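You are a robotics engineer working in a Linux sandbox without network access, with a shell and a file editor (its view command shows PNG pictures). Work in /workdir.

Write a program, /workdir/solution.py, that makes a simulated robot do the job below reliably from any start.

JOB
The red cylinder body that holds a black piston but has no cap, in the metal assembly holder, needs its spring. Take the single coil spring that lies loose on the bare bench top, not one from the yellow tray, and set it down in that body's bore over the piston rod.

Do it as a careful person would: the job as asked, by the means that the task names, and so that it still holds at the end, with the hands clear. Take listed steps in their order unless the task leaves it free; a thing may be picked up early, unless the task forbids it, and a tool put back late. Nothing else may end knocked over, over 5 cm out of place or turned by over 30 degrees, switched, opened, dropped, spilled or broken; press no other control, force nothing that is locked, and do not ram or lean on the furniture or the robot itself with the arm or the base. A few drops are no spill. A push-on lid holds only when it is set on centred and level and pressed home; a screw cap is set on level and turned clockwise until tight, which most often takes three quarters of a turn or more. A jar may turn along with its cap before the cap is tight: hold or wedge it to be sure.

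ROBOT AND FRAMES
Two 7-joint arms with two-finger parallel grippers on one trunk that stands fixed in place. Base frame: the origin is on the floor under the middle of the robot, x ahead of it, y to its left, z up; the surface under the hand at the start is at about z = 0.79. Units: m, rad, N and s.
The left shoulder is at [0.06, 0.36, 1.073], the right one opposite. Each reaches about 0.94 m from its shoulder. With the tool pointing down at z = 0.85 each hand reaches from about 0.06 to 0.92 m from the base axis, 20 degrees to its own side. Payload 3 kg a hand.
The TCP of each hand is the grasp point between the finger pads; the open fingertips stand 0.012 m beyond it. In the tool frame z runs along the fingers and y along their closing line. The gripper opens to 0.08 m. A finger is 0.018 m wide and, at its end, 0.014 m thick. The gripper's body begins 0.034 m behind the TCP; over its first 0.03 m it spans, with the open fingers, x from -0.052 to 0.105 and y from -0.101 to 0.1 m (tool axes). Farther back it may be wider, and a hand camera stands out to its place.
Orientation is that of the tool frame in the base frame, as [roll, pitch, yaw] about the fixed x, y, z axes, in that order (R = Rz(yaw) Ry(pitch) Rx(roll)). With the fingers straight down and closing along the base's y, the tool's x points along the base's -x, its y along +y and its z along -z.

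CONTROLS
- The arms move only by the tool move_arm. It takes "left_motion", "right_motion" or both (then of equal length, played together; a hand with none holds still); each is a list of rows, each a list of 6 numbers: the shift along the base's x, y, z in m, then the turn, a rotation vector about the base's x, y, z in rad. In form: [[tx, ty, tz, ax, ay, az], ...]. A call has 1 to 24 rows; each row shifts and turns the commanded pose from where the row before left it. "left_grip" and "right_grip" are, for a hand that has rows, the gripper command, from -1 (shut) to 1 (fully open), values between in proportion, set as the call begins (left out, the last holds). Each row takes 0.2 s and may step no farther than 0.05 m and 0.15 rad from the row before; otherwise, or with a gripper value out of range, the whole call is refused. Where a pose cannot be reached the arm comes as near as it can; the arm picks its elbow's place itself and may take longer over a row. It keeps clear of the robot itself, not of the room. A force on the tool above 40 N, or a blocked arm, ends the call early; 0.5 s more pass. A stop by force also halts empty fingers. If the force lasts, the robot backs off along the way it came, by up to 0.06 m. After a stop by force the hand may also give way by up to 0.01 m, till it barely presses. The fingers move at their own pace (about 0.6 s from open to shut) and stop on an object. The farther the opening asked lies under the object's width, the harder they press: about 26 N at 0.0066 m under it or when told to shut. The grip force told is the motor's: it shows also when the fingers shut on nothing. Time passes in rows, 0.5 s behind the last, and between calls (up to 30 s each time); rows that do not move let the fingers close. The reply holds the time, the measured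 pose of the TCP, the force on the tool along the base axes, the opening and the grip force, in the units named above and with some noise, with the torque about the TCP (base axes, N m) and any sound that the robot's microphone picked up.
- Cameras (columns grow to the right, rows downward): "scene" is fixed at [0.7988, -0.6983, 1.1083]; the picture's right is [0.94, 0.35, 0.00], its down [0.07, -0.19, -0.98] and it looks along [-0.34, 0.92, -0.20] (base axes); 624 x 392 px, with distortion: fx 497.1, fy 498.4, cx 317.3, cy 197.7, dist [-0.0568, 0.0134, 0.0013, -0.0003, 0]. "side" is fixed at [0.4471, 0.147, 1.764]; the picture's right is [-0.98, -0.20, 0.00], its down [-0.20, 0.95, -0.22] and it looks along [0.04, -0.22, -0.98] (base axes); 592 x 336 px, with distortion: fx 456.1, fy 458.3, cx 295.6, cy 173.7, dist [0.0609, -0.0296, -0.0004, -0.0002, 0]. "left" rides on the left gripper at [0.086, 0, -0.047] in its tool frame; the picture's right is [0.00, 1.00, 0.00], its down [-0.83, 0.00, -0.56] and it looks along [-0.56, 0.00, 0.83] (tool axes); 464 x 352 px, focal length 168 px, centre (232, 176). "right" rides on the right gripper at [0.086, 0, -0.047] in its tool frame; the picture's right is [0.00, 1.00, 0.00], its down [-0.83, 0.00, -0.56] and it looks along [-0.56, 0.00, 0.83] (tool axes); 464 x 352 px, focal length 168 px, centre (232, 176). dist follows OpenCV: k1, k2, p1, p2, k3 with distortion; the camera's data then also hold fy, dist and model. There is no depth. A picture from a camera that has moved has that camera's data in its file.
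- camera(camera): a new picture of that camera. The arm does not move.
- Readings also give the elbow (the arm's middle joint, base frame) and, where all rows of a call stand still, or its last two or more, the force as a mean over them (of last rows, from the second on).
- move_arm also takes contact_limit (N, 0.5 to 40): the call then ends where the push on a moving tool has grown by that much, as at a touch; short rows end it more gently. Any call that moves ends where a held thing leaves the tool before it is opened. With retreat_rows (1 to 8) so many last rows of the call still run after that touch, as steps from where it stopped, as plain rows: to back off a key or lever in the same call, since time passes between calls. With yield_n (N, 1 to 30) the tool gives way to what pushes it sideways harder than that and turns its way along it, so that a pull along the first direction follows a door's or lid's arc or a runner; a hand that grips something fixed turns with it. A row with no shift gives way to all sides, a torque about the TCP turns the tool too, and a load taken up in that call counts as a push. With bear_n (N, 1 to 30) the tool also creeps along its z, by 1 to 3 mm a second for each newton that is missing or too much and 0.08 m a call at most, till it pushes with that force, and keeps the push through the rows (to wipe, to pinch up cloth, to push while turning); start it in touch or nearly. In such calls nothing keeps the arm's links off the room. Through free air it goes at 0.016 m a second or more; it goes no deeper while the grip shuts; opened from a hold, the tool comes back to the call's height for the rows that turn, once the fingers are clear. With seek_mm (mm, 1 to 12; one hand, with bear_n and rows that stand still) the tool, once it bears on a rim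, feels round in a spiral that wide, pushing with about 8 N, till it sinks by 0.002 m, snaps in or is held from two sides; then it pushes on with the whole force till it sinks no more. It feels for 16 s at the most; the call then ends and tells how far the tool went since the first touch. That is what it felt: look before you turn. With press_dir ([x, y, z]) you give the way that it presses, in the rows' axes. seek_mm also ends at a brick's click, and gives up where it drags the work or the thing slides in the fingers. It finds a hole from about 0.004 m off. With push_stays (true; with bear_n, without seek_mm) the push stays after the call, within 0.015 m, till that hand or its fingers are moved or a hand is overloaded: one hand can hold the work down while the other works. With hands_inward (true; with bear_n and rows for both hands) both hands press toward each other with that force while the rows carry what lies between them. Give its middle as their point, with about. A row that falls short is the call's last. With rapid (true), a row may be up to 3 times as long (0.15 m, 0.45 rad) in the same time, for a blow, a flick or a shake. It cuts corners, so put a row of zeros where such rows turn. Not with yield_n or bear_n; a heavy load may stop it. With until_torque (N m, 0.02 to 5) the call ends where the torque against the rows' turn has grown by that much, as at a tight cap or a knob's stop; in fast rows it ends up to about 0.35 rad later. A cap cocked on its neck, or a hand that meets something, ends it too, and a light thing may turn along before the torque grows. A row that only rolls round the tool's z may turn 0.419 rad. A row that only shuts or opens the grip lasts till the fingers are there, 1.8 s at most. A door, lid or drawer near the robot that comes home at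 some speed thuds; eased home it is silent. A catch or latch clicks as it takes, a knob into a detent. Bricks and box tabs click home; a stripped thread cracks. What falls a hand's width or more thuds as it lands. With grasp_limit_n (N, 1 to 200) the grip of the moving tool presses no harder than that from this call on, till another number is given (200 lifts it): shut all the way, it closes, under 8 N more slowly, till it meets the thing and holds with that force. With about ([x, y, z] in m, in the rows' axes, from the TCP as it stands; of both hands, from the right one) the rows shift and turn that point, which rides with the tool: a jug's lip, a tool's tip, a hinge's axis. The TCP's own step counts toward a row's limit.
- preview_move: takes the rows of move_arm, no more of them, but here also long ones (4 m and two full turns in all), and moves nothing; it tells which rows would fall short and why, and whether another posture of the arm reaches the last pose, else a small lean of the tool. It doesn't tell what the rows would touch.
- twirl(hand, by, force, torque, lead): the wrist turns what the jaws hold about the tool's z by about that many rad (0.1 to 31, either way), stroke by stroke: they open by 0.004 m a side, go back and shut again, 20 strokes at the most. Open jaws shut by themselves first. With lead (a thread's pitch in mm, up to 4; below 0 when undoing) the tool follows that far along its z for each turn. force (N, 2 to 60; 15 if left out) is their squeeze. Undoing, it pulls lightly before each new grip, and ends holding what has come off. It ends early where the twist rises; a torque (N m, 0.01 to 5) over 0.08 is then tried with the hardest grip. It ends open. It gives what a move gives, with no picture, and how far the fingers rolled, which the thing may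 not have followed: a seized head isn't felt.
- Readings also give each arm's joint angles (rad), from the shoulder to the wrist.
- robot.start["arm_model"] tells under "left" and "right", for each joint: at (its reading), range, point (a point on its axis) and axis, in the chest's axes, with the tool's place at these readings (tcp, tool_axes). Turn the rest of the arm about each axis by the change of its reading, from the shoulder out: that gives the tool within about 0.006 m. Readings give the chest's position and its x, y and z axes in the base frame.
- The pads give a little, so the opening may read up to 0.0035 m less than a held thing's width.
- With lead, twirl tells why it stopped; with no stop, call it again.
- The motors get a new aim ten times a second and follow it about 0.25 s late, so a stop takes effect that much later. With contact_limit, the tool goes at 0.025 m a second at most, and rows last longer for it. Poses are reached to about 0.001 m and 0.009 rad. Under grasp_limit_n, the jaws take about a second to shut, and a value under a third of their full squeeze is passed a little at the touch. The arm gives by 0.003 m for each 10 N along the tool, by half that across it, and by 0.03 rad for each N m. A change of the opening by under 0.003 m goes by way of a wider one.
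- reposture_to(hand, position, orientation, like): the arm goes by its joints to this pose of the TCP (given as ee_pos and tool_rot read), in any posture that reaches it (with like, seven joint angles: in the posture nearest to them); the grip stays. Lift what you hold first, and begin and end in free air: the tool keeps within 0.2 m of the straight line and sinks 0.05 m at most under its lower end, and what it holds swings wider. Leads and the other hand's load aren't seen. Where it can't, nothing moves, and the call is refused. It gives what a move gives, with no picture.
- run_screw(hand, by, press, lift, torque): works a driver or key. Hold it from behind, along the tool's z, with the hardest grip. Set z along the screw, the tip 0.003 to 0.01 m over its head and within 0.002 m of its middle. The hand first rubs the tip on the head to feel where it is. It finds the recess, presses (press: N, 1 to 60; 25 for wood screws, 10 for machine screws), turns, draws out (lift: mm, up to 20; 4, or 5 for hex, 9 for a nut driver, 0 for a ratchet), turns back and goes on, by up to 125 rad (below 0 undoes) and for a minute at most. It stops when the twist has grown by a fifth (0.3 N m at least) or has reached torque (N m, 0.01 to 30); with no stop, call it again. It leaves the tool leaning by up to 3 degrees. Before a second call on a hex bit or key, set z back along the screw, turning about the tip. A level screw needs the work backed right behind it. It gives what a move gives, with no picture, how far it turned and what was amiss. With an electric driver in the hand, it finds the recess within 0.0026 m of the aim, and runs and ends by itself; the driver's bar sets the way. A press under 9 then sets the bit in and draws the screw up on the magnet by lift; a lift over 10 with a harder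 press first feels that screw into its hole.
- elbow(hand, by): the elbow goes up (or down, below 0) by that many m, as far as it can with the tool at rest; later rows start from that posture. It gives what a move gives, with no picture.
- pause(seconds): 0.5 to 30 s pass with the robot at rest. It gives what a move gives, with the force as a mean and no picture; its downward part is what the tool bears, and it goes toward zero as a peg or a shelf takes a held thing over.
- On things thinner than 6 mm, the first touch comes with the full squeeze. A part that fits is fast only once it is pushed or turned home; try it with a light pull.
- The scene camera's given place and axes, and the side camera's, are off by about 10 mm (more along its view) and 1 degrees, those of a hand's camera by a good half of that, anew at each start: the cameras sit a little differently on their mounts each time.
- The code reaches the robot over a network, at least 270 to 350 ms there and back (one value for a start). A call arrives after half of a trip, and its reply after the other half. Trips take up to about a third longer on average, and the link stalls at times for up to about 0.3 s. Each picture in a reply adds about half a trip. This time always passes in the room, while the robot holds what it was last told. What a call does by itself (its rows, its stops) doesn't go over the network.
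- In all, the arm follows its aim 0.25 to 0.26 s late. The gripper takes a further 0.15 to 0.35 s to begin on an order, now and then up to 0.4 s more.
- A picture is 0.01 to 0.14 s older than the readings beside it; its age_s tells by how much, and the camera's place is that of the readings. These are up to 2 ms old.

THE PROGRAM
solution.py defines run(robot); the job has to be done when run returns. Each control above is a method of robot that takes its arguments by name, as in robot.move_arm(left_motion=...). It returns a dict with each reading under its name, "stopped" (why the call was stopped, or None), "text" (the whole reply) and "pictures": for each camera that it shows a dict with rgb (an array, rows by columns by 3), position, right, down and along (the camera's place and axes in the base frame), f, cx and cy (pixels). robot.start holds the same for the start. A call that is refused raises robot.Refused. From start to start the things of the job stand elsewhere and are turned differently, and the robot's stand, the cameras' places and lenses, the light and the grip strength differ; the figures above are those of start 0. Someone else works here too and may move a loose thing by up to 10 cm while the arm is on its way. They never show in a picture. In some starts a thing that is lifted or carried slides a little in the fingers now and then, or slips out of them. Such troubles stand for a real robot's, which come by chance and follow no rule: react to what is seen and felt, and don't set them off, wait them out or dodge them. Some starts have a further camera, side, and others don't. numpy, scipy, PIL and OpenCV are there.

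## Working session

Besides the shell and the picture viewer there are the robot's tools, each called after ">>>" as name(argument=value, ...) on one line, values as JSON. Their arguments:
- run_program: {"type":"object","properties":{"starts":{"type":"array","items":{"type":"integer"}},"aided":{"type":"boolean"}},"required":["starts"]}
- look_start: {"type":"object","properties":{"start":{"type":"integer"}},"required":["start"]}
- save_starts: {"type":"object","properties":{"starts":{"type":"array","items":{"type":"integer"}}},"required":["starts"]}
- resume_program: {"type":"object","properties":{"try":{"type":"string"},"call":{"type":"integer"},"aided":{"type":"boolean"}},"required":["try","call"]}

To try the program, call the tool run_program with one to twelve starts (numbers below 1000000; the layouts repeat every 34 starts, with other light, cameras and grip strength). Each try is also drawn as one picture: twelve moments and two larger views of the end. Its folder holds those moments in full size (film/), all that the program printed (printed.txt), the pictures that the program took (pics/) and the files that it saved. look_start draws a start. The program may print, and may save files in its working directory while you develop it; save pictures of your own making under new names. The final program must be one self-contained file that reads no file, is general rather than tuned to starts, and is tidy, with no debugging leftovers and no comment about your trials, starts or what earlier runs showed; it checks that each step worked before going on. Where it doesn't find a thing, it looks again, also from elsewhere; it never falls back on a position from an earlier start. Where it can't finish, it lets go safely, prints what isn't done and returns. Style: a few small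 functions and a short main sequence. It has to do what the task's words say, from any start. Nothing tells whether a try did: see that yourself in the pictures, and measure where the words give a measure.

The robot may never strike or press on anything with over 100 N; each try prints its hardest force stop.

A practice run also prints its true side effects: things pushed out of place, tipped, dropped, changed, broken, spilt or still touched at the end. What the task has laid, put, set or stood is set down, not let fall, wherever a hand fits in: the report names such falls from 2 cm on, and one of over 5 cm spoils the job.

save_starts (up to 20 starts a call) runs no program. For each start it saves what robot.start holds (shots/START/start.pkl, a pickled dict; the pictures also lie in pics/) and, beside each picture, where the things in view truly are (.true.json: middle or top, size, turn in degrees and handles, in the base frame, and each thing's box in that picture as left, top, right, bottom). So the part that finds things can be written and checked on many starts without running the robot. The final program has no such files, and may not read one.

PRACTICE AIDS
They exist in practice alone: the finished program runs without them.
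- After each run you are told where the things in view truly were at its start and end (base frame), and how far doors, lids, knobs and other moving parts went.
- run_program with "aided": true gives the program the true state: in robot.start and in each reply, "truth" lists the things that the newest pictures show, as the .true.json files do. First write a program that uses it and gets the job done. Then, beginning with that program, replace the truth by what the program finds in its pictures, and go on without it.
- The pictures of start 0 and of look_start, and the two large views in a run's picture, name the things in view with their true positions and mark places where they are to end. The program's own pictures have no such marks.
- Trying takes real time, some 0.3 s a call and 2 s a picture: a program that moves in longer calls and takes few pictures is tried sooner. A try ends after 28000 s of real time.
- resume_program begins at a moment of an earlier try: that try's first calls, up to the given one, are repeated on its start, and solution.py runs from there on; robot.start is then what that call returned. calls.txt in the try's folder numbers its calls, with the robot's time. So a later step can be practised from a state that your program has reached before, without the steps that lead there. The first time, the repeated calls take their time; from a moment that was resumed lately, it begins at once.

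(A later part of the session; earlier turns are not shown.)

>>> run_program(starts=[125,126,127,128,129,130,131,132,133,134,135])

```text
start 125: the program ran to its end; ended at 89 s after 58 calls; force stops 0; side effects: none; picture: runs/028_start125/film.png
truly, at the start (base frame, m): coil spring middle [0.31, -0.031, 0.798], turned 151.0 degrees; holder body bore top [0.822, -0.045, 0.82], turned -90.0 degrees; wide-bore cylinder body middle [0.681, 0.318, 0.972], turned 10.0 degrees; cap feed button middle [0.59, -0.545, 0.84], slid to -0.0 (shut 0.0, open 0.004); belt switch middle [0.653, -0.545, 0.849], turned to 0.0 degrees (shut -50.0, open 50.0); workpiece pallet middle [0.735, 0.35, 0.947], turned -90.0 degrees; fallen cylinder cap middle [0.716, -0.112, 0.795], turned -70.0 degrees; spring feed button middle [0.59, -0.597, 0.84], slid to -0.0 (shut 0.0, open 0.004); spring shuttle middle [0.855, -0.264, 0.81], slid to 0.0 (shut 0.0, open 0.069); air valve middle [0.653, -0.609, 0.849], turned to 90.0 degrees (shut 0.0, open 90.0); test button middle [0.59, -0.649, 0.84], slid to -0.0 (shut 0.0, open 0.004); wide-bore cylinder body middle [0.822, -0.045, 0.829], turned -75.0 degrees; wide piston middle [0.822, -0.045, 0.831], turned -90.0 degrees; main switch middle [0.653, -0.673, 0.849], turned to 90.0 degrees (shut 0.0, open 90.0)
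truly, at the end (base frame, m): coil spring middle [0.823, -0.045, 0.832], turned -126.0 degrees; holder body bore top [0.822, -0.045, 0.82], turned -90.0 degrees; cap feed button middle [0.59, -0.545, 0.84], slid to -0.0 (shut 0.0, open 0.004); belt switch middle [0.653, -0.545, 0.849], turned to 0.0 degrees (shut -50.0, open 50.0); fallen cylinder cap middle [0.716, -0.112, 0.795], turned -70.0 degrees; spring feed button middle [0.59, -0.597, 0.84], slid to -0.0 (shut 0.0, open 0.004); spring shuttle middle [0.855, -0.264, 0.81], slid to 0.0 (shut 0.0, open 0.069); air valve middle [0.653, -0.609, 0.849], turned to 90.0 degrees (shut 0.0, open 90.0); test button middle [0.59, -0.649, 0.84], slid to -0.0 (shut 0.0, open 0.004); wide-bore cylinder body middle [0.822, -0.045, 0.829], turned -75.0 degrees; wide piston middle [0.823, -0.045, 0.831], turned -90.0 degrees; main switch middle [0.653, -0.673, 0.849], turned to 90.0 degrees (shut 0.0, open 90.0); wide-bore cylinder body middle [0.681, 0.318, 0.972], turned 10.0 degrees
truly, parts that move: cap feed button slides from 0 (shut) to 4 (open) mm: -0 at the start, -0 to -0 on the way, -0 at the end; belt switch turns from -50 (shut) to 50 (open) degrees: 0 at the start, 0 to 0 on the way, 0 at the end; spring feed button slides from 0 (shut) to 4 (open) mm: -0 at the start, -0 to -0 on the way, -0 at the end; spring shuttle slides from 0 (shut) to 69 (open) mm: 0 at the start, 0 to 0 on the way, 0 at the end; air valve turns from 0 (shut) to 90 (open) degrees: 90 at the start, 90 to 90 on the way, 90 at the end; test button slides from 0 (shut) to 4 (open) mm: -0 at the start, -0 to -0 on the way, -0 at the end; main switch turns from 0 (shut) to 90 (open) degrees: 90 at the start, 90 to 90 on the way, 90 at the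 end; right clamp knob turns from 0 (shut) to 90 (open) degrees: 0 at the start, 0 to 0 on the way, 0 at the end
Done: the spring sits in the bore, over the piston rod.

start 126: the program ran to its end; ended at 92 s after 60 calls; force stops 0; side effects: none; picture: runs/028_start126/film.png
truly, at the start (base frame, m): coil spring middle [0.3, -0.094, 0.798], turned 20.0 degrees; holder body bore top [0.772, -0.045, 0.82], turned -90.0 degrees; wide-bore cylinder body middle [0.631, 0.318, 0.972], turned 10.0 degrees; workpiece pallet middle [0.684, 0.35, 0.947], turned -90.0 degrees; workpiece pallet middle [0.858, 0.35, 0.947], turned -90.0 degrees; right clamp knob middle [0.87, 0.192, 0.805], turned to 0.0 degrees (shut 0.0, open 90.0); left clamp knob middle [0.863, 0.243, 0.805], turned to 0.0 degrees (shut 0.0, open 90.0); wide-bore cylinder body middle [0.772, -0.045, 0.829], turned -75.0 degrees; wide piston middle [0.773, -0.045, 0.831], turned -90.0 degrees; cap feed button middle [0.54, -0.545, 0.84], slid to -0.0 (shut 0.0, open 0.004); fallen cylinder cap middle [0.666, -0.112, 0.795], turned -70.0 degrees; belt switch middle [0.603, -0.545, 0.849], turned to 0.0 degrees (shut -50.0, open 50.0); spring feed button middle [0.54, -0.597, 0.84], slid to -0.0 (shut 0.0, open 0.004); spring shuttle middle [0.805, -0.264, 0.81], slid to 0.0 (shut 0.0, open 0.069); air valve middle [0.603, -0.609, 0.849], turned to 90.0 degrees (shut 0.0, open 90.0)
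truly, at the end (base frame, m): coil spring middle [0.772, -0.046, 0.832], turned 100.0 degrees; holder body bore top [0.773, -0.045, 0.82], turned -90.0 degrees; cap feed button middle [0.54, -0.545, 0.84], slid to -0.0 (shut 0.0, open 0.004); belt switch middle [0.603, -0.545, 0.849], turned to 0.0 degrees (shut -50.0, open 50.0); fallen cylinder cap middle [0.666, -0.112, 0.795], turned -70.0 degrees; wide-bore cylinder body middle [0.631, 0.318, 0.972], turned 10.0 degrees; spring feed button middle [0.54, -0.597, 0.84], slid to -0.0 (shut 0.0, open 0.004); workpiece pallet middle [0.684, 0.35, 0.947], turned -90.0 degrees; spring shuttle middle [0.805, -0.264, 0.81], slid to 0.0 (shut 0.0, open 0.069); air valve middle [0.603, -0.609, 0.849], turned to 90.0 degrees (shut 0.0, open 90.0)
truly, parts that move: right clamp knob turns from 0 (shut) to 90 (open) degrees: 0 at the start, 0 to 0 on the way, 0 at the end; left clamp knob turns from 0 (shut) to 90 (open) degrees: 0 at the start, 0 to 0 on the way, 0 at the end; cap feed button slides from 0 (shut) to 4 (open) mm: -0 at the start, -0 to -0 on the way, -0 at the end; belt switch turns from -50 (shut) to 50 (open) degrees: 0 at the start, 0 to 0 on the way, 0 at the end; spring feed button slides from 0 (shut) to 4 (open) mm: -0 at the start, -0 to -0 on the way, -0 at the end; spring shuttle slides from 0 (shut) to 69 (open) mm: 0 at the start, 0 to 0 on the way, 0 at the end; air valve turns from 0 (shut) to 90 (open) degrees: 90 at the start, 90 to 90 on the way, 90 at the end; cap pusher slides from 0 (shut) to 70 (open) mm: 0 at the start, 0 to 0 on the way, 0 at the end
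Done: the spring sits in the bore, over the piston rod.

start 127: the program ran to its end; ended at 99 s after 62 calls; force stops 0; side effects: none; picture: runs/028_start127/film.png
truly, at the start (base frame, m): coil spring middle [0.559, -0.329, 0.798], turned -112.0 degrees; holder body bore top [0.872, -0.045, 0.82], turned -90.0 degrees; wide-bore cylinder body middle [0.731, 0.318, 0.972], turned 10.0 degrees; workpiece pallet middle [0.784, 0.35, 0.947], turned -90.0 degrees; fallen cylinder cap middle [0.766, -0.112, 0.795], turned -70.0 degrees; wide-bore cylinder body middle [0.872, -0.045, 0.829], turned -75.0 degrees; wide piston middle [0.873, -0.045, 0.831], turned -90.0 degrees; cap feed button middle [0.64, -0.545, 0.84], slid to -0.0 (shut 0.0, open 0.004); spring feed button middle [0.64, -0.597, 0.84], slid to -0.0 (shut 0.0, open 0.004); belt switch middle [0.703, -0.545, 0.849], turned to 0.0 degrees (shut -50.0, open 50.0); workpiece pallet middle [0.958, 0.35, 0.947], turned -90.0 degrees; right clamp knob middle [0.97, 0.192, 0.805], turned to 0.0 degrees (shut 0.0, open 90.0); left clamp knob middle [0.963, 0.243, 0.805], turned to 0.0 degrees (shut 0.0, open 90.0); test button middle [0.64, -0.649, 0.84], slid to -0.0 (shut 0.0, open 0.004); air valve middle [0.703, -0.609, 0.849], turned to 90.0 degrees (shut 0.0, open 90.0)
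truly, at the end (base frame, m): coil spring middle [0.872, -0.046, 0.832], turned -82.0 degrees; holder body bore top [0.872, -0.045, 0.82], turned -90.0 degrees; cap feed button middle [0.64, -0.545, 0.84], slid to -0.0 (shut 0.0, open 0.004); spring feed button middle [0.64, -0.597, 0.84], slid to -0.0 (shut 0.0, open 0.004); belt switch middle [0.703, -0.545, 0.849], turned to 0.0 degrees (shut -50.0, open 50.0); test button middle [0.64, -0.649, 0.84], slid to -0.0 (shut 0.0, open 0.004); air valve middle [0.703, -0.609, 0.849], turned to 90.0 degrees (shut 0.0, open 90.0)
truly, parts that move: cap feed button slides from 0 (shut) to 4 (open) mm: -0 at the start, -0 to -0 on the way, -0 at the end; spring feed button slides from 0 (shut) to 4 (open) mm: -0 at the start, -0 to -0 on the way, -0 at the end; belt switch turns from -50 (shut) to 50 (open) degrees: 0 at the start, 0 to 0 on the way, 0 at the end; right clamp knob turns from 0 (shut) to 90 (open) degrees: 0 at the start, 0 to 0 on the way, 0 at the end; left clamp knob turns from 0 (shut) to 90 (open) degrees: 0 at the start, 0 to 0 on the way, 0 at the end; test button slides from 0 (shut) to 4 (open) mm: -0 at the start, -0 to -0 on the way, -0 at the end; air valve turns from 0 (shut) to 90 (open) degrees: 90 at the start, 90 to 90 on the way, 90 at the end; spring shuttle slides from 0 (shut) to 69 (open) mm: 0 at the start, 0 to 0 on the way, 0 at the end
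Done: the spring sits in the bore, over the piston rod.

start 128: the program ran to its end; ended at 122 s after 75 calls; force stops 0; side effects: none; picture: runs/028_start128/film.png
truly, at the start (base frame, m): coil spring middle [0.534, 0.035, 0.798], turned -87.0 degrees; holder body bore top [0.872, -0.045, 0.82], turned -90.0 degrees; wide-bore cylinder body middle [0.731, 0.318, 0.972], turned 10.0 degrees; workpiece pallet middle [0.785, 0.35, 0.947], turned -90.0 degrees; fallen cylinder cap middle [0.766, -0.112, 0.795], turned -70.0 degrees; wide-bore cylinder body middle [0.872, -0.045, 0.829], turned -75.0 degrees; wide piston middle [0.872, -0.045, 0.831], turned -90.0 degrees; cap feed button middle [0.64, -0.545, 0.84], slid to -0.0 (shut 0.0, open 0.004)
truly, at the end (base frame, m): coil spring middle [0.873, -0.044, 0.832], turned -59.0 degrees; holder body bore top [0.872, -0.045, 0.82], turned -90.0 degrees; fallen cylinder cap middle [0.766, -0.112, 0.795], turned -70.0 degrees; wide-bore cylinder body middle [0.872, -0.045, 0.829], turned -75.0 degrees; wide piston middle [0.872, -0.045, 0.831], turned -90.0 degrees; cap feed button middle [0.64, -0.545, 0.84], slid to -0.0 (shut 0.0, open 0.004)
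truly, parts that move: cap feed button slides from 0 (shut) to 4 (open) mm: -0 at the start, -0 to -0 on the way, -0 at the end; spring shuttle slides from 0 (shut) to 69 (open) mm: 0 at the start, 0 to 0 on the way, 0 at the end; right clamp knob turns from 0 (shut) to 90 (open) degrees: 0 at the start, 0 to 0 on the way, 0 at the end; left clamp knob turns from 0 (shut) to 90 (open) degrees: 0 at the start, 0 to 0 on the way, 0 at the end; cap pusher slides from 0 (shut) to 70 (open) mm: 0 at the start, 0 to 0 on the way, 0 at the end; station cabinet left door turns from 0 (shut) to 88 (open) degrees: 0 at the start, 0 to 0 on the way, 0 at the end
Starting over: the spring left the fingers
Done: the spring sits in the bore, over the piston rod.

start 129: the program ran to its end; ended at 91 s after 59 calls; force stops 0; side effects: none; picture: runs/028_start129/film.png
truly, at the start (base frame, m): coil spring middle [0.426, 0.159, 0.798], turned 116.0 degrees; holder body bore top [0.772, -0.045, 0.82], turned -90.0 degrees; wide-bore cylinder body middle [0.631, 0.318, 0.972], turned 10.0 degrees; workpiece pallet middle [0.685, 0.35, 0.947], turned -90.0 degrees; fallen cylinder cap middle [0.666, -0.112, 0.795], turned -70.0 degrees; spring shuttle middle [0.805, -0.264, 0.81], slid to 0.0 (shut 0.0, open 0.069); wide-bore cylinder body middle [0.772, -0.045, 0.829], turned -75.0 degrees; wide piston middle [0.772, -0.045, 0.831], turned -90.0 degrees; workpiece pallet middle [0.858, 0.35, 0.947], turned -90.0 degrees; cylinder cap middle [0.973, -0.303, 0.914], turned -154.0 degrees; cylinder cap middle [0.973, -0.303, 0.904], turned 169.0 degrees; cylinder cap middle [0.973, -0.303, 0.894], turned 132.0 degrees; belt switch middle [0.603,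 -0.545, 0.849], turned to 0.0 degrees (shut -50.0, open 50.0); cap feed button middle [0.54, -0.545, 0.84], slid to -0.0 (shut 0.0, open 0.004)
truly, at the end (base frame, m): coil spring middle [0.773, -0.046, 0.832], turned 140.0 degrees; holder body bore top [0.772, -0.045, 0.82], turned -90.0 degrees; fallen cylinder cap middle [0.666, -0.112, 0.795], turned -70.0 degrees; spring shuttle middle [0.805, -0.264, 0.81], slid to 0.0 (shut 0.0, open 0.069); wide-bore cylinder body middle [0.772, -0.045, 0.829], turned -75.0 degrees; wide piston middle [0.772, -0.045, 0.831], turned -90.0 degrees; cylinder cap middle [0.973, -0.303, 0.914], turned -154.0 degrees; cylinder cap middle [0.973, -0.303, 0.904], turned 169.0 degrees; wide-bore cylinder body middle [0.631, 0.318, 0.972], turned 10.0 degrees; cylinder cap middle [0.973, -0.303, 0.894], turned 132.0 degrees; belt switch middle [0.603, -0.545, 0.849], turned to 0.0 degrees (shut -50.0, open 50.0); cap feed button middle [0.54, -0.545, 0.84], slid to -0.0 (shut 0.0, open 0.004); workpiece pallet middle [0.685, 0.35, 0.947], turned -90.0 degrees
truly, parts that move: spring shuttle slides from 0 (shut) to 69 (open) mm: 0 at the start, 0 to 0 on the way, 0 at the end; belt switch turns from -50 (shut) to 50 (open) degrees: 0 at the start, 0 to 0 on the way, 0 at the end; cap feed button slides from 0 (shut) to 4 (open) mm: -0 at the start, -0 to -0 on the way, -0 at the end; right clamp knob turns from 0 (shut) to 90 (open) degrees: 0 at the start, 0 to 0 on the way, 0 at the end; left clamp knob turns from 0 (shut) to 90 (open) degrees: 0 at the start, 0 to 0 on the way, 0 at the end; cap pusher slides from 0 (shut) to 70 (open) mm: 0 at the start, 0 to 0 on the way, 0 at the end
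Done: the spring sits in the bore, over the piston rod.

start 130: the program ran to its end; ended at 92 s after 63 calls; force stops 0; side effects: none; picture: runs/028_start130/film.png
truly, at the start (base frame, m): coil spring middle [0.382, 0.005, 0.798], turned -164.0 degrees; holder body bore top [0.822, -0.045, 0.82], turned -90.0 degrees; wide-bore cylinder body middle [0.681, 0.318, 0.972], turned 10.0 degrees; workpiece pallet middle [0.735, 0.35, 0.947], turned -90.0 degrees; fallen cylinder cap middle [0.716, -0.112, 0.795], turned -70.0 degrees; belt switch middle [0.653, -0.545, 0.849], turned to 0.0 degrees (shut -50.0, open 50.0); spring shuttle middle [0.855, -0.264, 0.81], slid to 0.0 (shut 0.0, open 0.069); cap feed button middle [0.59, -0.545, 0.84], slid to -0.0 (shut 0.0, open 0.004); workpiece pallet middle [0.908, 0.35, 0.947], turned -90.0 degrees; wide-bore cylinder body middle [0.822, -0.045, 0.829], turned -75.0 degrees; wide piston middle [0.822, -0.045, 0.831], turned -90.0 degrees; spring feed button middle [0.59, -0.597, 0.84], slid to -0.0 (shut 0.0, open 0.004); air valve middle [0.653, -0.609, 0.849], turned to 90.0 degrees (shut 0.0, open 90.0); cylinder cap middle [1.023, -0.304, 0.914], turned -154.0 degrees
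truly, at the end (base frame, m): coil spring middle [0.823, -0.044, 0.832], turned -91.0 degrees; holder body bore top [0.822, -0.045, 0.82], turned -90.0 degrees; fallen cylinder cap middle [0.716, -0.112, 0.795], turned -70.0 degrees; belt switch middle [0.653, -0.545, 0.849], turned to 0.0 degrees (shut -50.0, open 50.0); spring shuttle middle [0.855, -0.264, 0.81], slid to 0.0 (shut 0.0, open 0.069); cap feed button middle [0.59, -0.545, 0.84], slid to -0.0 (shut 0.0, open 0.004); wide-bore cylinder body middle [0.822, -0.045, 0.829], turned -75.0 degrees; wide piston middle [0.822, -0.045, 0.831], turned -90.0 degrees; spring feed button middle [0.59, -0.597, 0.84], slid to -0.0 (shut 0.0, open 0.004); air valve middle [0.653, -0.609, 0.849], turned to 90.0 degrees (shut 0.0, open 90.0); wide-bore cylinder body middle [0.681, 0.318, 0.972], turned 10.0 degrees; cylinder cap middle [1.023, -0.304, 0.914], turned -154.0 degrees
truly, parts that move: belt switch turns from -50 (shut) to 50 (open) degrees: 0 at the start, 0 to 0 on the way, 0 at the end; spring shuttle slides from 0 (shut) to 69 (open) mm: 0 at the start, 0 to 0 on the way, 0 at the end; cap feed button slides from 0 (shut) to 4 (open) mm: -0 at the start, -0 to -0 on the way, -0 at the end; spring feed button slides from 0 (shut) to 4 (open) mm: -0 at the start, -0 to -0 on the way, -0 at the end; air valve turns from 0 (shut) to 90 (open) degrees: 90 at the start, 90 to 90 on the way, 90 at the end; right clamp knob turns from 0 (shut) to 90 (open) degrees: 0 at the start, 0 to 0 on the way, 0 at the end; left clamp knob turns from 0 (shut) to 90 (open) degrees: 0 at the start, 0 to 0 on the way, 0 at the end; cap pusher slides from 0 (shut) to 70 (open) mm: 0 at the start, 0 to 0 on the way, 0 at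 the end
Done: the spring sits in the bore, over the piston rod.

start 131: the program ran to its end; ended at 91 s after 63 calls; force stops 0; side effects: none; picture: runs/028_start131/film.png
truly, at the start (base frame, m): coil spring middle [0.48, -0.067, 0.798], turned 95.0 degrees; holder body bore top [0.772, -0.095, 0.82], turned -90.0 degrees; wide-bore cylinder body middle [0.631, 0.268, 0.972], turned 10.0 degrees; workpiece pallet middle [0.684, 0.3, 0.947], turned -90.0 degrees; workpiece pallet middle [0.858, 0.3, 0.947], turned -90.0 degrees; cap feed button middle [0.54, -0.595, 0.84], slid to -0.0 (shut 0.0, open 0.004); belt switch middle [0.603, -0.595, 0.849], turned to 0.0 degrees (shut -50.0, open 50.0); spring feed button middle [0.54, -0.647, 0.84], slid to -0.0 (shut 0.0, open 0.004); left clamp knob middle [0.863, 0.193, 0.805], turned to 0.0 degrees (shut 0.0, open 90.0); fallen cylinder cap middle [0.666, -0.162, 0.795], turned -70.0 degrees; right clamp knob middle [0.87, 0.142, 0.805], turned to 0.0 degrees (shut 0.0, open 90.0); air valve middle [0.603, -0.659, 0.849], turned to 90.0 degrees (shut 0.0, open 90.0); spring shuttle middle [0.805, -0.314, 0.81], slid to 0.0 (shut 0.0, open 0.069); wide-bore cylinder body middle [0.772, -0.095, 0.829], turned -75.0 degrees; wide piston middle [0.773, -0.095, 0.831], turned -90.0 degrees; test button middle [0.54, -0.699, 0.84], slid to -0.0 (shut 0.0, open 0.004)
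truly, at the end (base frame, m): coil spring middle [0.773, -0.094, 0.832], turned 119.0 degrees; holder body bore top [0.772, -0.095, 0.82], turned -90.0 degrees; cap feed button middle [0.54, -0.595, 0.84], slid to -0.0 (shut 0.0, open 0.004); belt switch middle [0.603, -0.595, 0.849], turned to 0.0 degrees (shut -50.0, open 50.0); spring feed button middle [0.54, -0.647, 0.84], slid to -0.0 (shut 0.0, open 0.004); fallen cylinder cap middle [0.666, -0.162, 0.795], turned -70.0 degrees; air valve middle [0.603, -0.659, 0.849], turned to 90.0 degrees (shut 0.0, open 90.0); spring shuttle middle [0.805, -0.314, 0.81], slid to 0.0 (shut 0.0, open 0.069); test button middle [0.54, -0.699, 0.84], slid to -0.0 (shut 0.0, open 0.004); wide-bore cylinder body middle [0.631, 0.268, 0.972], turned 10.0 degrees; main switch middle [0.603, -0.723, 0.849], turned to 90.0 degrees (shut 0.0, open 90.0)
truly, parts that move: cap feed button slides from 0 (shut) to 4 (open) mm: -0 at the start, -0 to -0 on the way, -0 at the end; belt switch turns from -50 (shut) to 50 (open) degrees: 0 at the start, 0 to 0 on the way, 0 at the end; spring feed button slides from 0 (shut) to 4 (open) mm: -0 at the start, -0 to -0 on the way, -0 at the end; left clamp knob turns from 0 (shut) to 90 (open) degrees: 0 at the start, 0 to 0 on the way, 0 at the end; right clamp knob turns from 0 (shut) to 90 (open) degrees: 0 at the start, 0 to 0 on the way, 0 at the end; air valve turns from 0 (shut) to 90 (open) degrees: 90 at the start, 90 to 90 on the way, 90 at the end; spring shuttle slides from 0 (shut) to 69 (open) mm: 0 at the start, 0 to 0 on the way, 0 at the end; test button slides from 0 (shut) to 4 (open) mm: -0 at the start, -0 to -0 on the way, -0 at the end
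Done: the spring sits in the bore, over the piston rod.

start 132: the program ran to its end; ended at 87 s after 56 calls; force stops 0; side effects: none; picture: runs/028_start132/film.png
truly, at the start (base frame, m): coil spring middle [0.324, -0.044, 0.798], turned 5.0 degrees; holder body bore top [0.773, 0.005, 0.82], turned -90.0 degrees; wide-bore cylinder body middle [0.631, 0.368, 0.972], turned 10.0 degrees; workpiece pallet middle [0.685, 0.4, 0.947], turned -90.0 degrees; cap feed button middle [0.54, -0.495, 0.84], slid to -0.0 (shut 0.0, open 0.004); belt switch middle [0.603, -0.495, 0.849], turned to 0.0 degrees (shut -50.0, open 50.0); spring feed button middle [0.54, -0.547, 0.84], slid to -0.0 (shut 0.0, open 0.004); workpiece pallet middle [0.858, 0.4, 0.947], turned -90.0 degrees; fallen cylinder cap middle [0.666, -0.062, 0.795], turned -70.0 degrees; air valve middle [0.603, -0.559, 0.849], turned to 90.0 degrees (shut 0.0, open 90.0); spring shuttle middle [0.805, -0.214, 0.81], slid to 0.0 (shut 0.0, open 0.069); test button middle [0.54, -0.599, 0.84], slid to -0.0 (shut 0.0, open 0.004); wide-bore cylinder body middle [0.773, 0.005, 0.829], turned -75.0 degrees; wide piston middle [0.773, 0.005, 0.831], turned -90.0 degrees; left clamp knob middle [0.863, 0.293, 0.805], turned to 0.0 degrees (shut 0.0, open 90.0); right clamp knob middle [0.87, 0.242, 0.805], turned to 0.0 degrees (shut 0.0, open 90.0)
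truly, at the end (base frame, m): coil spring middle [0.773, 0.006, 0.832], turned 79.0 degrees; holder body bore top [0.773, 0.005, 0.82], turned -90.0 degrees; cap feed button middle [0.54, -0.495, 0.84], slid to -0.0 (shut 0.0, open 0.004); belt switch middle [0.603, -0.495, 0.849], turned to 0.0 degrees (shut -50.0, open 50.0); spring feed button middle [0.54, -0.547, 0.84], slid to -0.0 (shut 0.0, open 0.004); fallen cylinder cap middle [0.666, -0.062, 0.795], turned -70.0 degrees; air valve middle [0.603, -0.559, 0.849], turned to 90.0 degrees (shut 0.0, open 90.0); spring shuttle middle [0.805, -0.214, 0.81], slid to 0.0 (shut 0.0, open 0.069); wide-bore cylinder body middle [0.631, 0.368, 0.972], turned 10.0 degrees; test button middle [0.54, -0.599, 0.84], slid to -0.0 (shut 0.0, open 0.004); main switch middle [0.603, -0.623, 0.849], turned to 90.0 degrees (shut 0.0, open 90.0); workpiece pallet middle [0.685, 0.4, 0.947], turned -90.0 degrees; wide-bore cylinder body middle [0.773, 0.005, 0.829], turned -75.0 degrees; wide piston middle [0.773, 0.005, 0.831], turned -90.0 degrees
truly, parts that move: cap feed button slides from 0 (shut) to 4 (open) mm: -0 at the start, -0 to -0 on the way, -0 at the end; belt switch turns from -50 (shut) to 50 (open) degrees: 0 at the start, 0 to 0 on the way, 0 at the end; spring feed button slides from 0 (shut) to 4 (open) mm: -0 at the start, -0 to -0 on the way, -0 at the end; air valve turns from 0 (shut) to 90 (open) degrees: 90 at the start, 90 to 90 on the way, 90 at the end; spring shuttle slides from 0 (shut) to 69 (open) mm: 0 at the start, 0 to 0 on the way, 0 at the end; test button slides from 0 (shut) to 4 (open) mm: -0 at the start, -0 to -0 on the way, -0 at the end; left clamp knob turns from 0 (shut) to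 90 (open) degrees: 0 at the start, 0 to 0 on the way, 0 at the end; right clamp knob turns from 0 (shut) to 90 (open) degrees: 0 at the start, 0 to 0 on the way, 0 at the end
Done: the spring sits in the bore, over the piston rod.

start 133: the program ran to its end; ended at 90 s after 59 calls; force stops 0; side effects: none; picture: runs/028_start133/film.png
truly, at the start (base frame, m): coil spring middle [0.584, -0.121, 0.798], turned -122.0 degrees; holder body bore top [0.872, -0.045, 0.82], turned -90.0 degrees; wide-bore cylinder body middle [0.731, 0.318, 0.972], turned 10.0 degrees; workpiece pallet middle [0.784, 0.35, 0.947], turned -90.0 degrees; cap feed button middle [0.64, -0.545, 0.84], slid to -0.0 (shut 0.0, open 0.004); belt switch middle [0.703, -0.545, 0.849], turned to 0.0 degrees (shut -50.0, open 50.0); spring feed button middle [0.64, -0.597, 0.84], slid to -0.0 (shut 0.0, open 0.004); air valve middle [0.703, -0.609, 0.849], turned to 90.0 degrees (shut 0.0, open 90.0); test button middle [0.64, -0.649, 0.84], slid to -0.0 (shut 0.0, open 0.004); fallen cylinder cap middle [0.766, -0.112, 0.795], turned -70.0 degrees; main switch middle [0.703, -0.673, 0.849], turned to 90.0 degrees (shut 0.0, open 90.0); spring shuttle middle [0.905, -0.264, 0.81], slid to 0.0 (shut 0.0, open 0.069)
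truly, at the end (base frame, m): coil spring middle [0.872, -0.044, 0.832], turned -102.0 degrees; holder body bore top [0.872, -0.045, 0.82], turned -90.0 degrees; cap feed button middle [0.64, -0.545, 0.84], slid to -0.0 (shut 0.0, open 0.004); belt switch middle [0.703, -0.545, 0.849], turned to 0.0 degrees (shut -50.0, open 50.0); spring feed button middle [0.64, -0.597, 0.84], slid to -0.0 (shut 0.0, open 0.004); air valve middle [0.703, -0.609, 0.849], turned to 90.0 degrees (shut 0.0, open 90.0); test button middle [0.64, -0.649, 0.84], slid to -0.0 (shut 0.0, open 0.004); fallen cylinder cap middle [0.766, -0.112, 0.795], turned -70.0 degrees; main switch middle [0.703, -0.673, 0.849], turned to 90.0 degrees (shut 0.0, open 90.0); spring shuttle middle [0.905, -0.264, 0.81], slid to 0.0 (shut 0.0, open 0.069); reset button middle [0.64, -0.701, 0.84], slid to -0.0 (shut 0.0, open 0.004)
truly, parts that move: cap feed button slides from 0 (shut) to 4 (open) mm: -0 at the start, -0 to -0 on the way, -0 at the end; belt switch turns from -50 (shut) to 50 (open) degrees: 0 at the start, 0 to 0 on the way, 0 at the end; spring feed button slides from 0 (shut) to 4 (open) mm: -0 at the start, -0 to -0 on the way, -0 at the end; air valve turns from 0 (shut) to 90 (open) degrees: 90 at the start, 90 to 90 on the way, 90 at the end; test button slides from 0 (shut) to 4 (open) mm: -0 at the start, -0 to -0 on the way, -0 at the end; main switch turns from 0 (shut) to 90 (open) degrees: 90 at the start, 90 to 90 on the way, 90 at the end; spring shuttle slides from 0 (shut) to 69 (open) mm: 0 at the start, 0 to 0 on the way, 0 at the end; right clamp knob turns from 0 (shut) to 90 (open) degrees: 0 at the start, 0 to 0 on the way, 0 at the end
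Done: the spring sits in the bore, over the piston rod.

start 134: the program ran to its end; ended at 100 s after 63 calls; force stops 0; side effects: none; picture: runs/028_start134/film.png
truly, at the start (base frame, m): coil spring middle [0.555, 0.022, 0.798], turned -60.0 degrees; holder body bore top [0.872, -0.095, 0.82], turned -90.0 degrees; wide-bore cylinder body middle [0.731, 0.268, 0.972], turned 10.0 degrees; workpiece pallet middle [0.784, 0.3, 0.947], turned -90.0 degrees; fallen cylinder cap middle [0.766, -0.162, 0.795], turned -70.0 degrees; cap feed button middle [0.64, -0.595, 0.84], slid to -0.0 (shut 0.0, open 0.004); belt switch middle [0.703, -0.595, 0.849], turned to 0.0 degrees (shut -50.0, open 50.0); spring shuttle middle [0.905, -0.314, 0.81], slid to 0.0 (shut 0.0, open 0.069); spring feed button middle [0.64, -0.647, 0.84], slid to -0.0 (shut 0.0, open 0.004); air valve middle [0.703, -0.659, 0.849], turned to 90.0 degrees (shut 0.0, open 90.0); wide-bore cylinder body middle [0.872, -0.095, 0.829], turned -75.0 degrees; wide piston middle [0.873, -0.095, 0.831], turned -90.0 degrees; test button middle [0.64, -0.699, 0.84], slid to -0.0 (shut 0.0, open 0.004)
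truly, at the end (base frame, m): coil spring middle [0.873, -0.095, 0.832], turned -44.0 degrees; holder body bore top [0.872, -0.095, 0.82], turned -90.0 degrees; fallen cylinder cap middle [0.766, -0.162, 0.795], turned -70.0 degrees; cap feed button middle [0.64, -0.595, 0.84], slid to -0.0 (shut 0.0, open 0.004); belt switch middle [0.703, -0.595, 0.849], turned to 0.0 degrees (shut -50.0, open 50.0); spring shuttle middle [0.905, -0.314, 0.81], slid to 0.0 (shut 0.0, open 0.069); spring feed button middle [0.64, -0.647, 0.84], slid to -0.0 (shut 0.0, open 0.004); air valve middle [0.703, -0.659, 0.849], turned to 90.0 degrees (shut 0.0, open 90.0); wide-bore cylinder body middle [0.872, -0.095, 0.829], turned -75.0 degrees; wide piston middle [0.873, -0.095, 0.831], turned -90.0 degrees; test button middle [0.64, -0.699, 0.84], slid to -0.0 (shut 0.0, open 0.004)
truly, parts that move: cap feed button slides from 0 (shut) to 4 (open) mm: -0 at the start, -0 to -0 on the way, -0 at the end; belt switch turns from -50 (shut) to 50 (open) degrees: 0 at the start, 0 to 0 on the way, 0 at the end; spring shuttle slides from 0 (shut) to 69 (open) mm: 0 at the start, 0 to 0 on the way, 0 at the end; spring feed button slides from 0 (shut) to 4 (open) mm: -0 at the start, -0 to -0 on the way, -0 at the end; air valve turns from 0 (shut) to 90 (open) degrees: 90 at the start, 90 to 90 on the way, 90 at the end; test button slides from 0 (shut) to 4 (open) mm: -0 at the start, -0 to -0 on the way, -0 at the end; right clamp knob turns from 0 (shut) to 90 (open) degrees: 0 at the start, 0 to 0 on the way, 0 at the end; left clamp knob turns from 0 (shut) to 90 (open) degrees: 0 at the start, 0 to 0 on the way, 0 at the end
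Done: the spring sits in the bore, over the piston rod.

start 135: the program ran to its end; ended at 87 s after 56 calls; force stops 0; side effects: none; picture: runs/028_start135/film.png
truly, at the start (base frame, m): coil spring middle [0.443, 0.075, 0.798], turned -73.0 degrees; holder body bore top [0.773, 0.005, 0.82], turned -90.0 degrees; wide-bore cylinder body middle [0.631, 0.368, 0.972], turned 10.0 degrees; spring shuttle middle [0.805, -0.214, 0.81], slid to 0.0 (shut 0.0, open 0.069); fallen cylinder cap middle [0.666, -0.062, 0.795], turned -70.0 degrees; workpiece pallet middle [0.685, 0.4, 0.947], turned -90.0 degrees; wide-bore cylinder body middle [0.773, 0.005, 0.829], turned -75.0 degrees; wide piston middle [0.773, 0.005, 0.831], turned -90.0 degrees; cylinder cap middle [0.973, -0.253, 0.914], turned -154.0 degrees; cylinder cap middle [0.973, -0.253, 0.904], turned 169.0 degrees; cylinder cap middle [0.973, -0.253, 0.894], turned 132.0 degrees; cylinder cap middle [0.973, -0.253, 0.884], turned 95.0 degrees; belt switch middle [0.603, -0.495, 0.849], turned to 0.0 degrees (shut -50.0, open 50.0); cap feed button middle [0.54, -0.495, 0.84], slid to -0.0 (shut 0.0, open 0.004); cap pusher middle [0.973, -0.325, 0.835], slid to 0.0 (shut 0.0, open 0.07); air valve middle [0.603, -0.559, 0.849], turned to 90.0 degrees (shut 0.0, open 90.0)
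truly, at the end (base frame, m): coil spring middle [0.773, 0.006, 0.832], turned -46.0 degrees; holder body bore top [0.773, 0.005, 0.82], turned -90.0 degrees; spring shuttle middle [0.805, -0.214, 0.81], slid to 0.0 (shut 0.0, open 0.069); fallen cylinder cap middle [0.666, -0.062, 0.795], turned -70.0 degrees; wide-bore cylinder body middle [0.773, 0.005, 0.829], turned -75.0 degrees; wide piston middle [0.773, 0.005, 0.831], turned -90.0 degrees; cylinder cap middle [0.973, -0.253, 0.914], turned -154.0 degrees; cylinder cap middle [0.973, -0.253, 0.904], turned 169.0 degrees; cylinder cap middle [0.973, -0.253, 0.894], turned 132.0 degrees; cylinder cap middle [0.973, -0.253, 0.884], turned 95.0 degrees; belt switch middle [0.603, -0.495, 0.849], turned to 0.0 degrees (shut -50.0, open 50.0); wide-bore cylinder body middle [0.631, 0.368, 0.972], turned 10.0 degrees; cap feed button middle [0.54, -0.495, 0.84], slid to -0.0 (shut 0.0, open 0.004); cap pusher middle [0.973, -0.325, 0.835], slid to 0.0 (shut 0.0, open 0.07); air valve middle [0.603, -0.559, 0.849], turned to 90.0 degrees (shut 0.0, open 90.0); spring feed button middle [0.54, -0.547, 0.84], slid to -0.0 (shut 0.0, open 0.004)
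truly, parts that move: spring shuttle slides from 0 (shut) to 69 (open) mm: 0 at the start, 0 to 0 on the way, 0 at the end; belt switch turns from -50 (shut) to 50 (open) degrees: 0 at the start, 0 to 0 on the way, 0 at the end; cap feed button slides from 0 (shut) to 4 (open) mm: -0 at the start, -0 to -0 on the way, -0 at the end; cap pusher slides from 0 (shut) to 70 (open) mm: 0 at the start, 0 to 0 on the way, 0 at the end; air valve turns from 0 (shut) to 90 (open) degrees: 90 at the start, 90 to 90 on the way, 90 at the end; spring feed button slides from 0 (shut) to 4 (open) mm: -0 at the start, -0 to -0 on the way, -0 at the end; right clamp knob turns from 0 (shut) to 90 (open) degrees: 0 at the start, 0 to 0 on the way, 0 at the end; left clamp knob turns from 0 (shut) to 90 (open) degrees: 0 at the start, 0 to 0 on the way, 0 at the end
Done: the spring sits in the bore, over the piston rod.
```

```bash
cd /workdir && cat fin.py && python fin.py 028 && ls -la v/fin.png && for d in runs/026_* runs/027_* runs/028_*; do echo "$d: $(grep -v '^Done' $d/printed.txt | tr '\n' '|')"; done; md5sum solution.py
```

```text
import cv2,glob,json,sys,numpy as np
tiles=[]
for run in sorted(glob.glob(f'runs/{sys.argv[1]}_*')):
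    p=sorted(glob.glob(run+'/pics/*_right.png'))[-2];im=cv2.imread(p)
    red=(im[...,2].astype(int)-im[...,:2].max(2)>50).astype(np.float32);red[240:]=0;red[:,:170]=0;red[:,300:]=0
    y,x=np.nonzero(red);cx,cy=int(np.median(x)),int(np.median(y))
    t=cv2.resize(im[cy-32:cy+32,cx-32:cx+32],(256,256),interpolation=cv2.INTER_CUBIC)
    cv2.putText(t,run.split('start')[1],(4,20),0,.7,(0,255,255),2);tiles.append(t)
while len(tiles)%6: tiles.append(np.zeros_like(tiles[0]))
cv2.imwrite('v/fin.png',np.vstack([np.hstack(tiles[i:i+6]) for i in range(0,len(tiles),6)]))
-rw-r--r-- 1 agent agent 1002047 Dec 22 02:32 v/fin.png
runs/026_start102: 
runs/026_start103: 
runs/026_start104: 
runs/026_start105: 
runs/026_start106: 
runs/026_start107: 
runs/026_start108: 
runs/026_start109: Starting over: the spring left the fingers|
runs/026_start110: 
runs/026_start111: 
runs/026_start112: 
runs/026_start113: 
runs/027_start114: 
runs/027_start115: 
runs/027_start116: 
runs/027_start117: Starting over: the spring left the fingers|
runs/027_start118: 
runs/027_start119: 
runs/027_start120: 
runs/027_start121: 
runs/027_start122: 
runs/027_start123: 
runs/027_start124: 
runs/028_start125: 
runs/028_start126: 
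runs/028_start127: 
runs/028_start128: Starting over: the spring left the fingers|
runs/028_start129: 
runs/028_start130: 
runs/028_start131: 
runs/028_start132: 
runs/028_start133: 
runs/028_start134: 
runs/028_start135: 
ed47890296fea4f945e0f4e4d9da574f  solution.py
```

View /workdir/runs/028_start128/film.png

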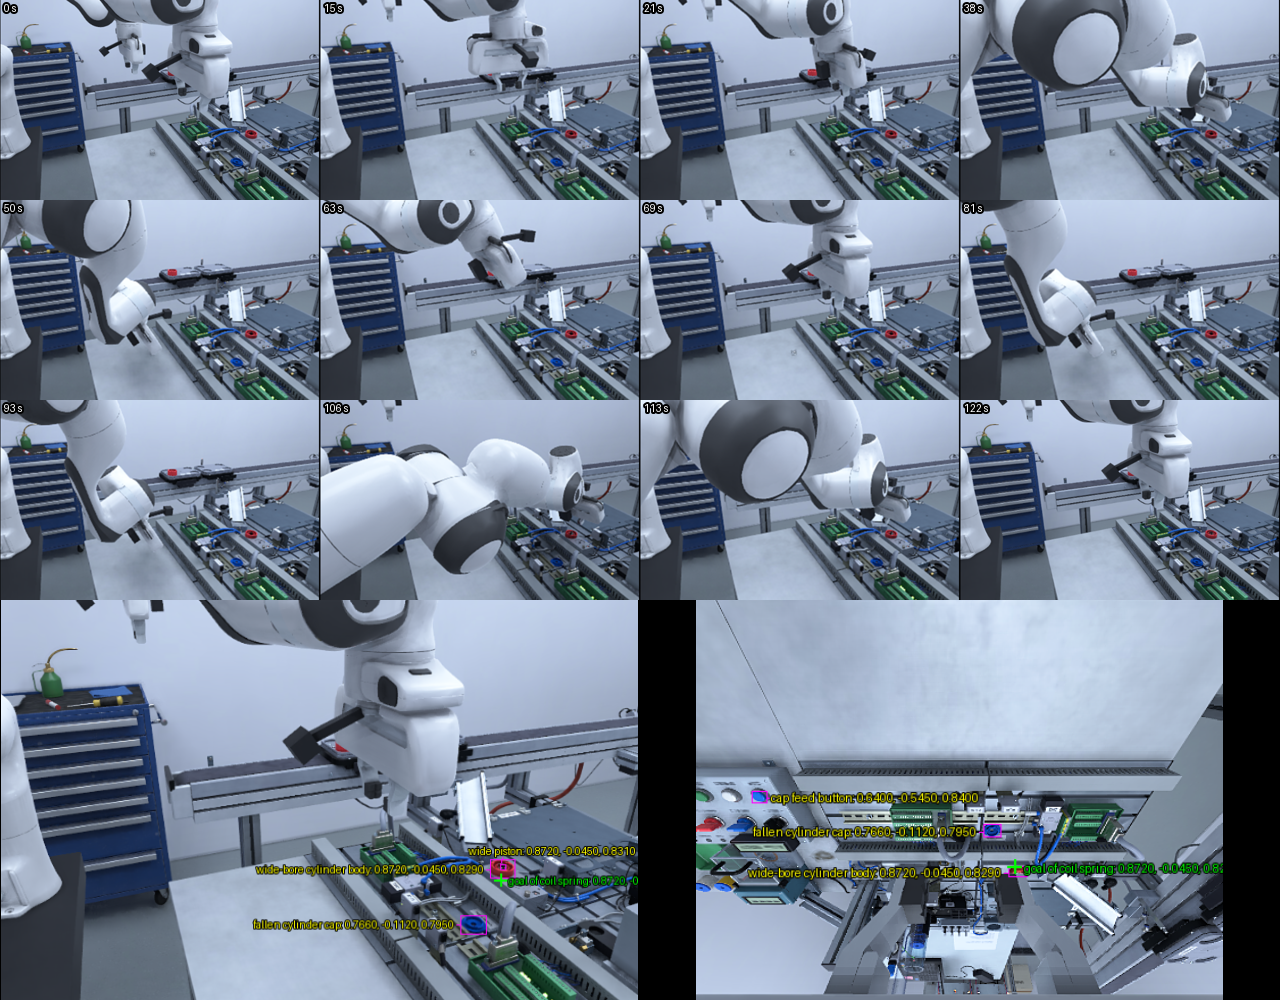

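View /workdir/v/fin.png

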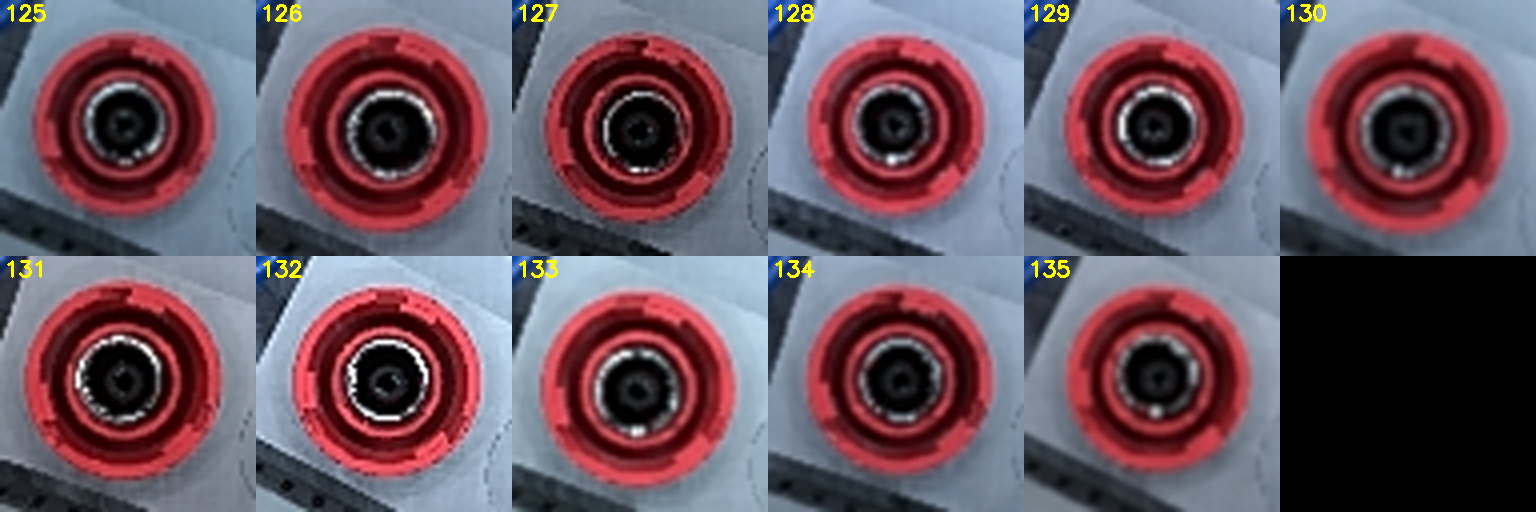

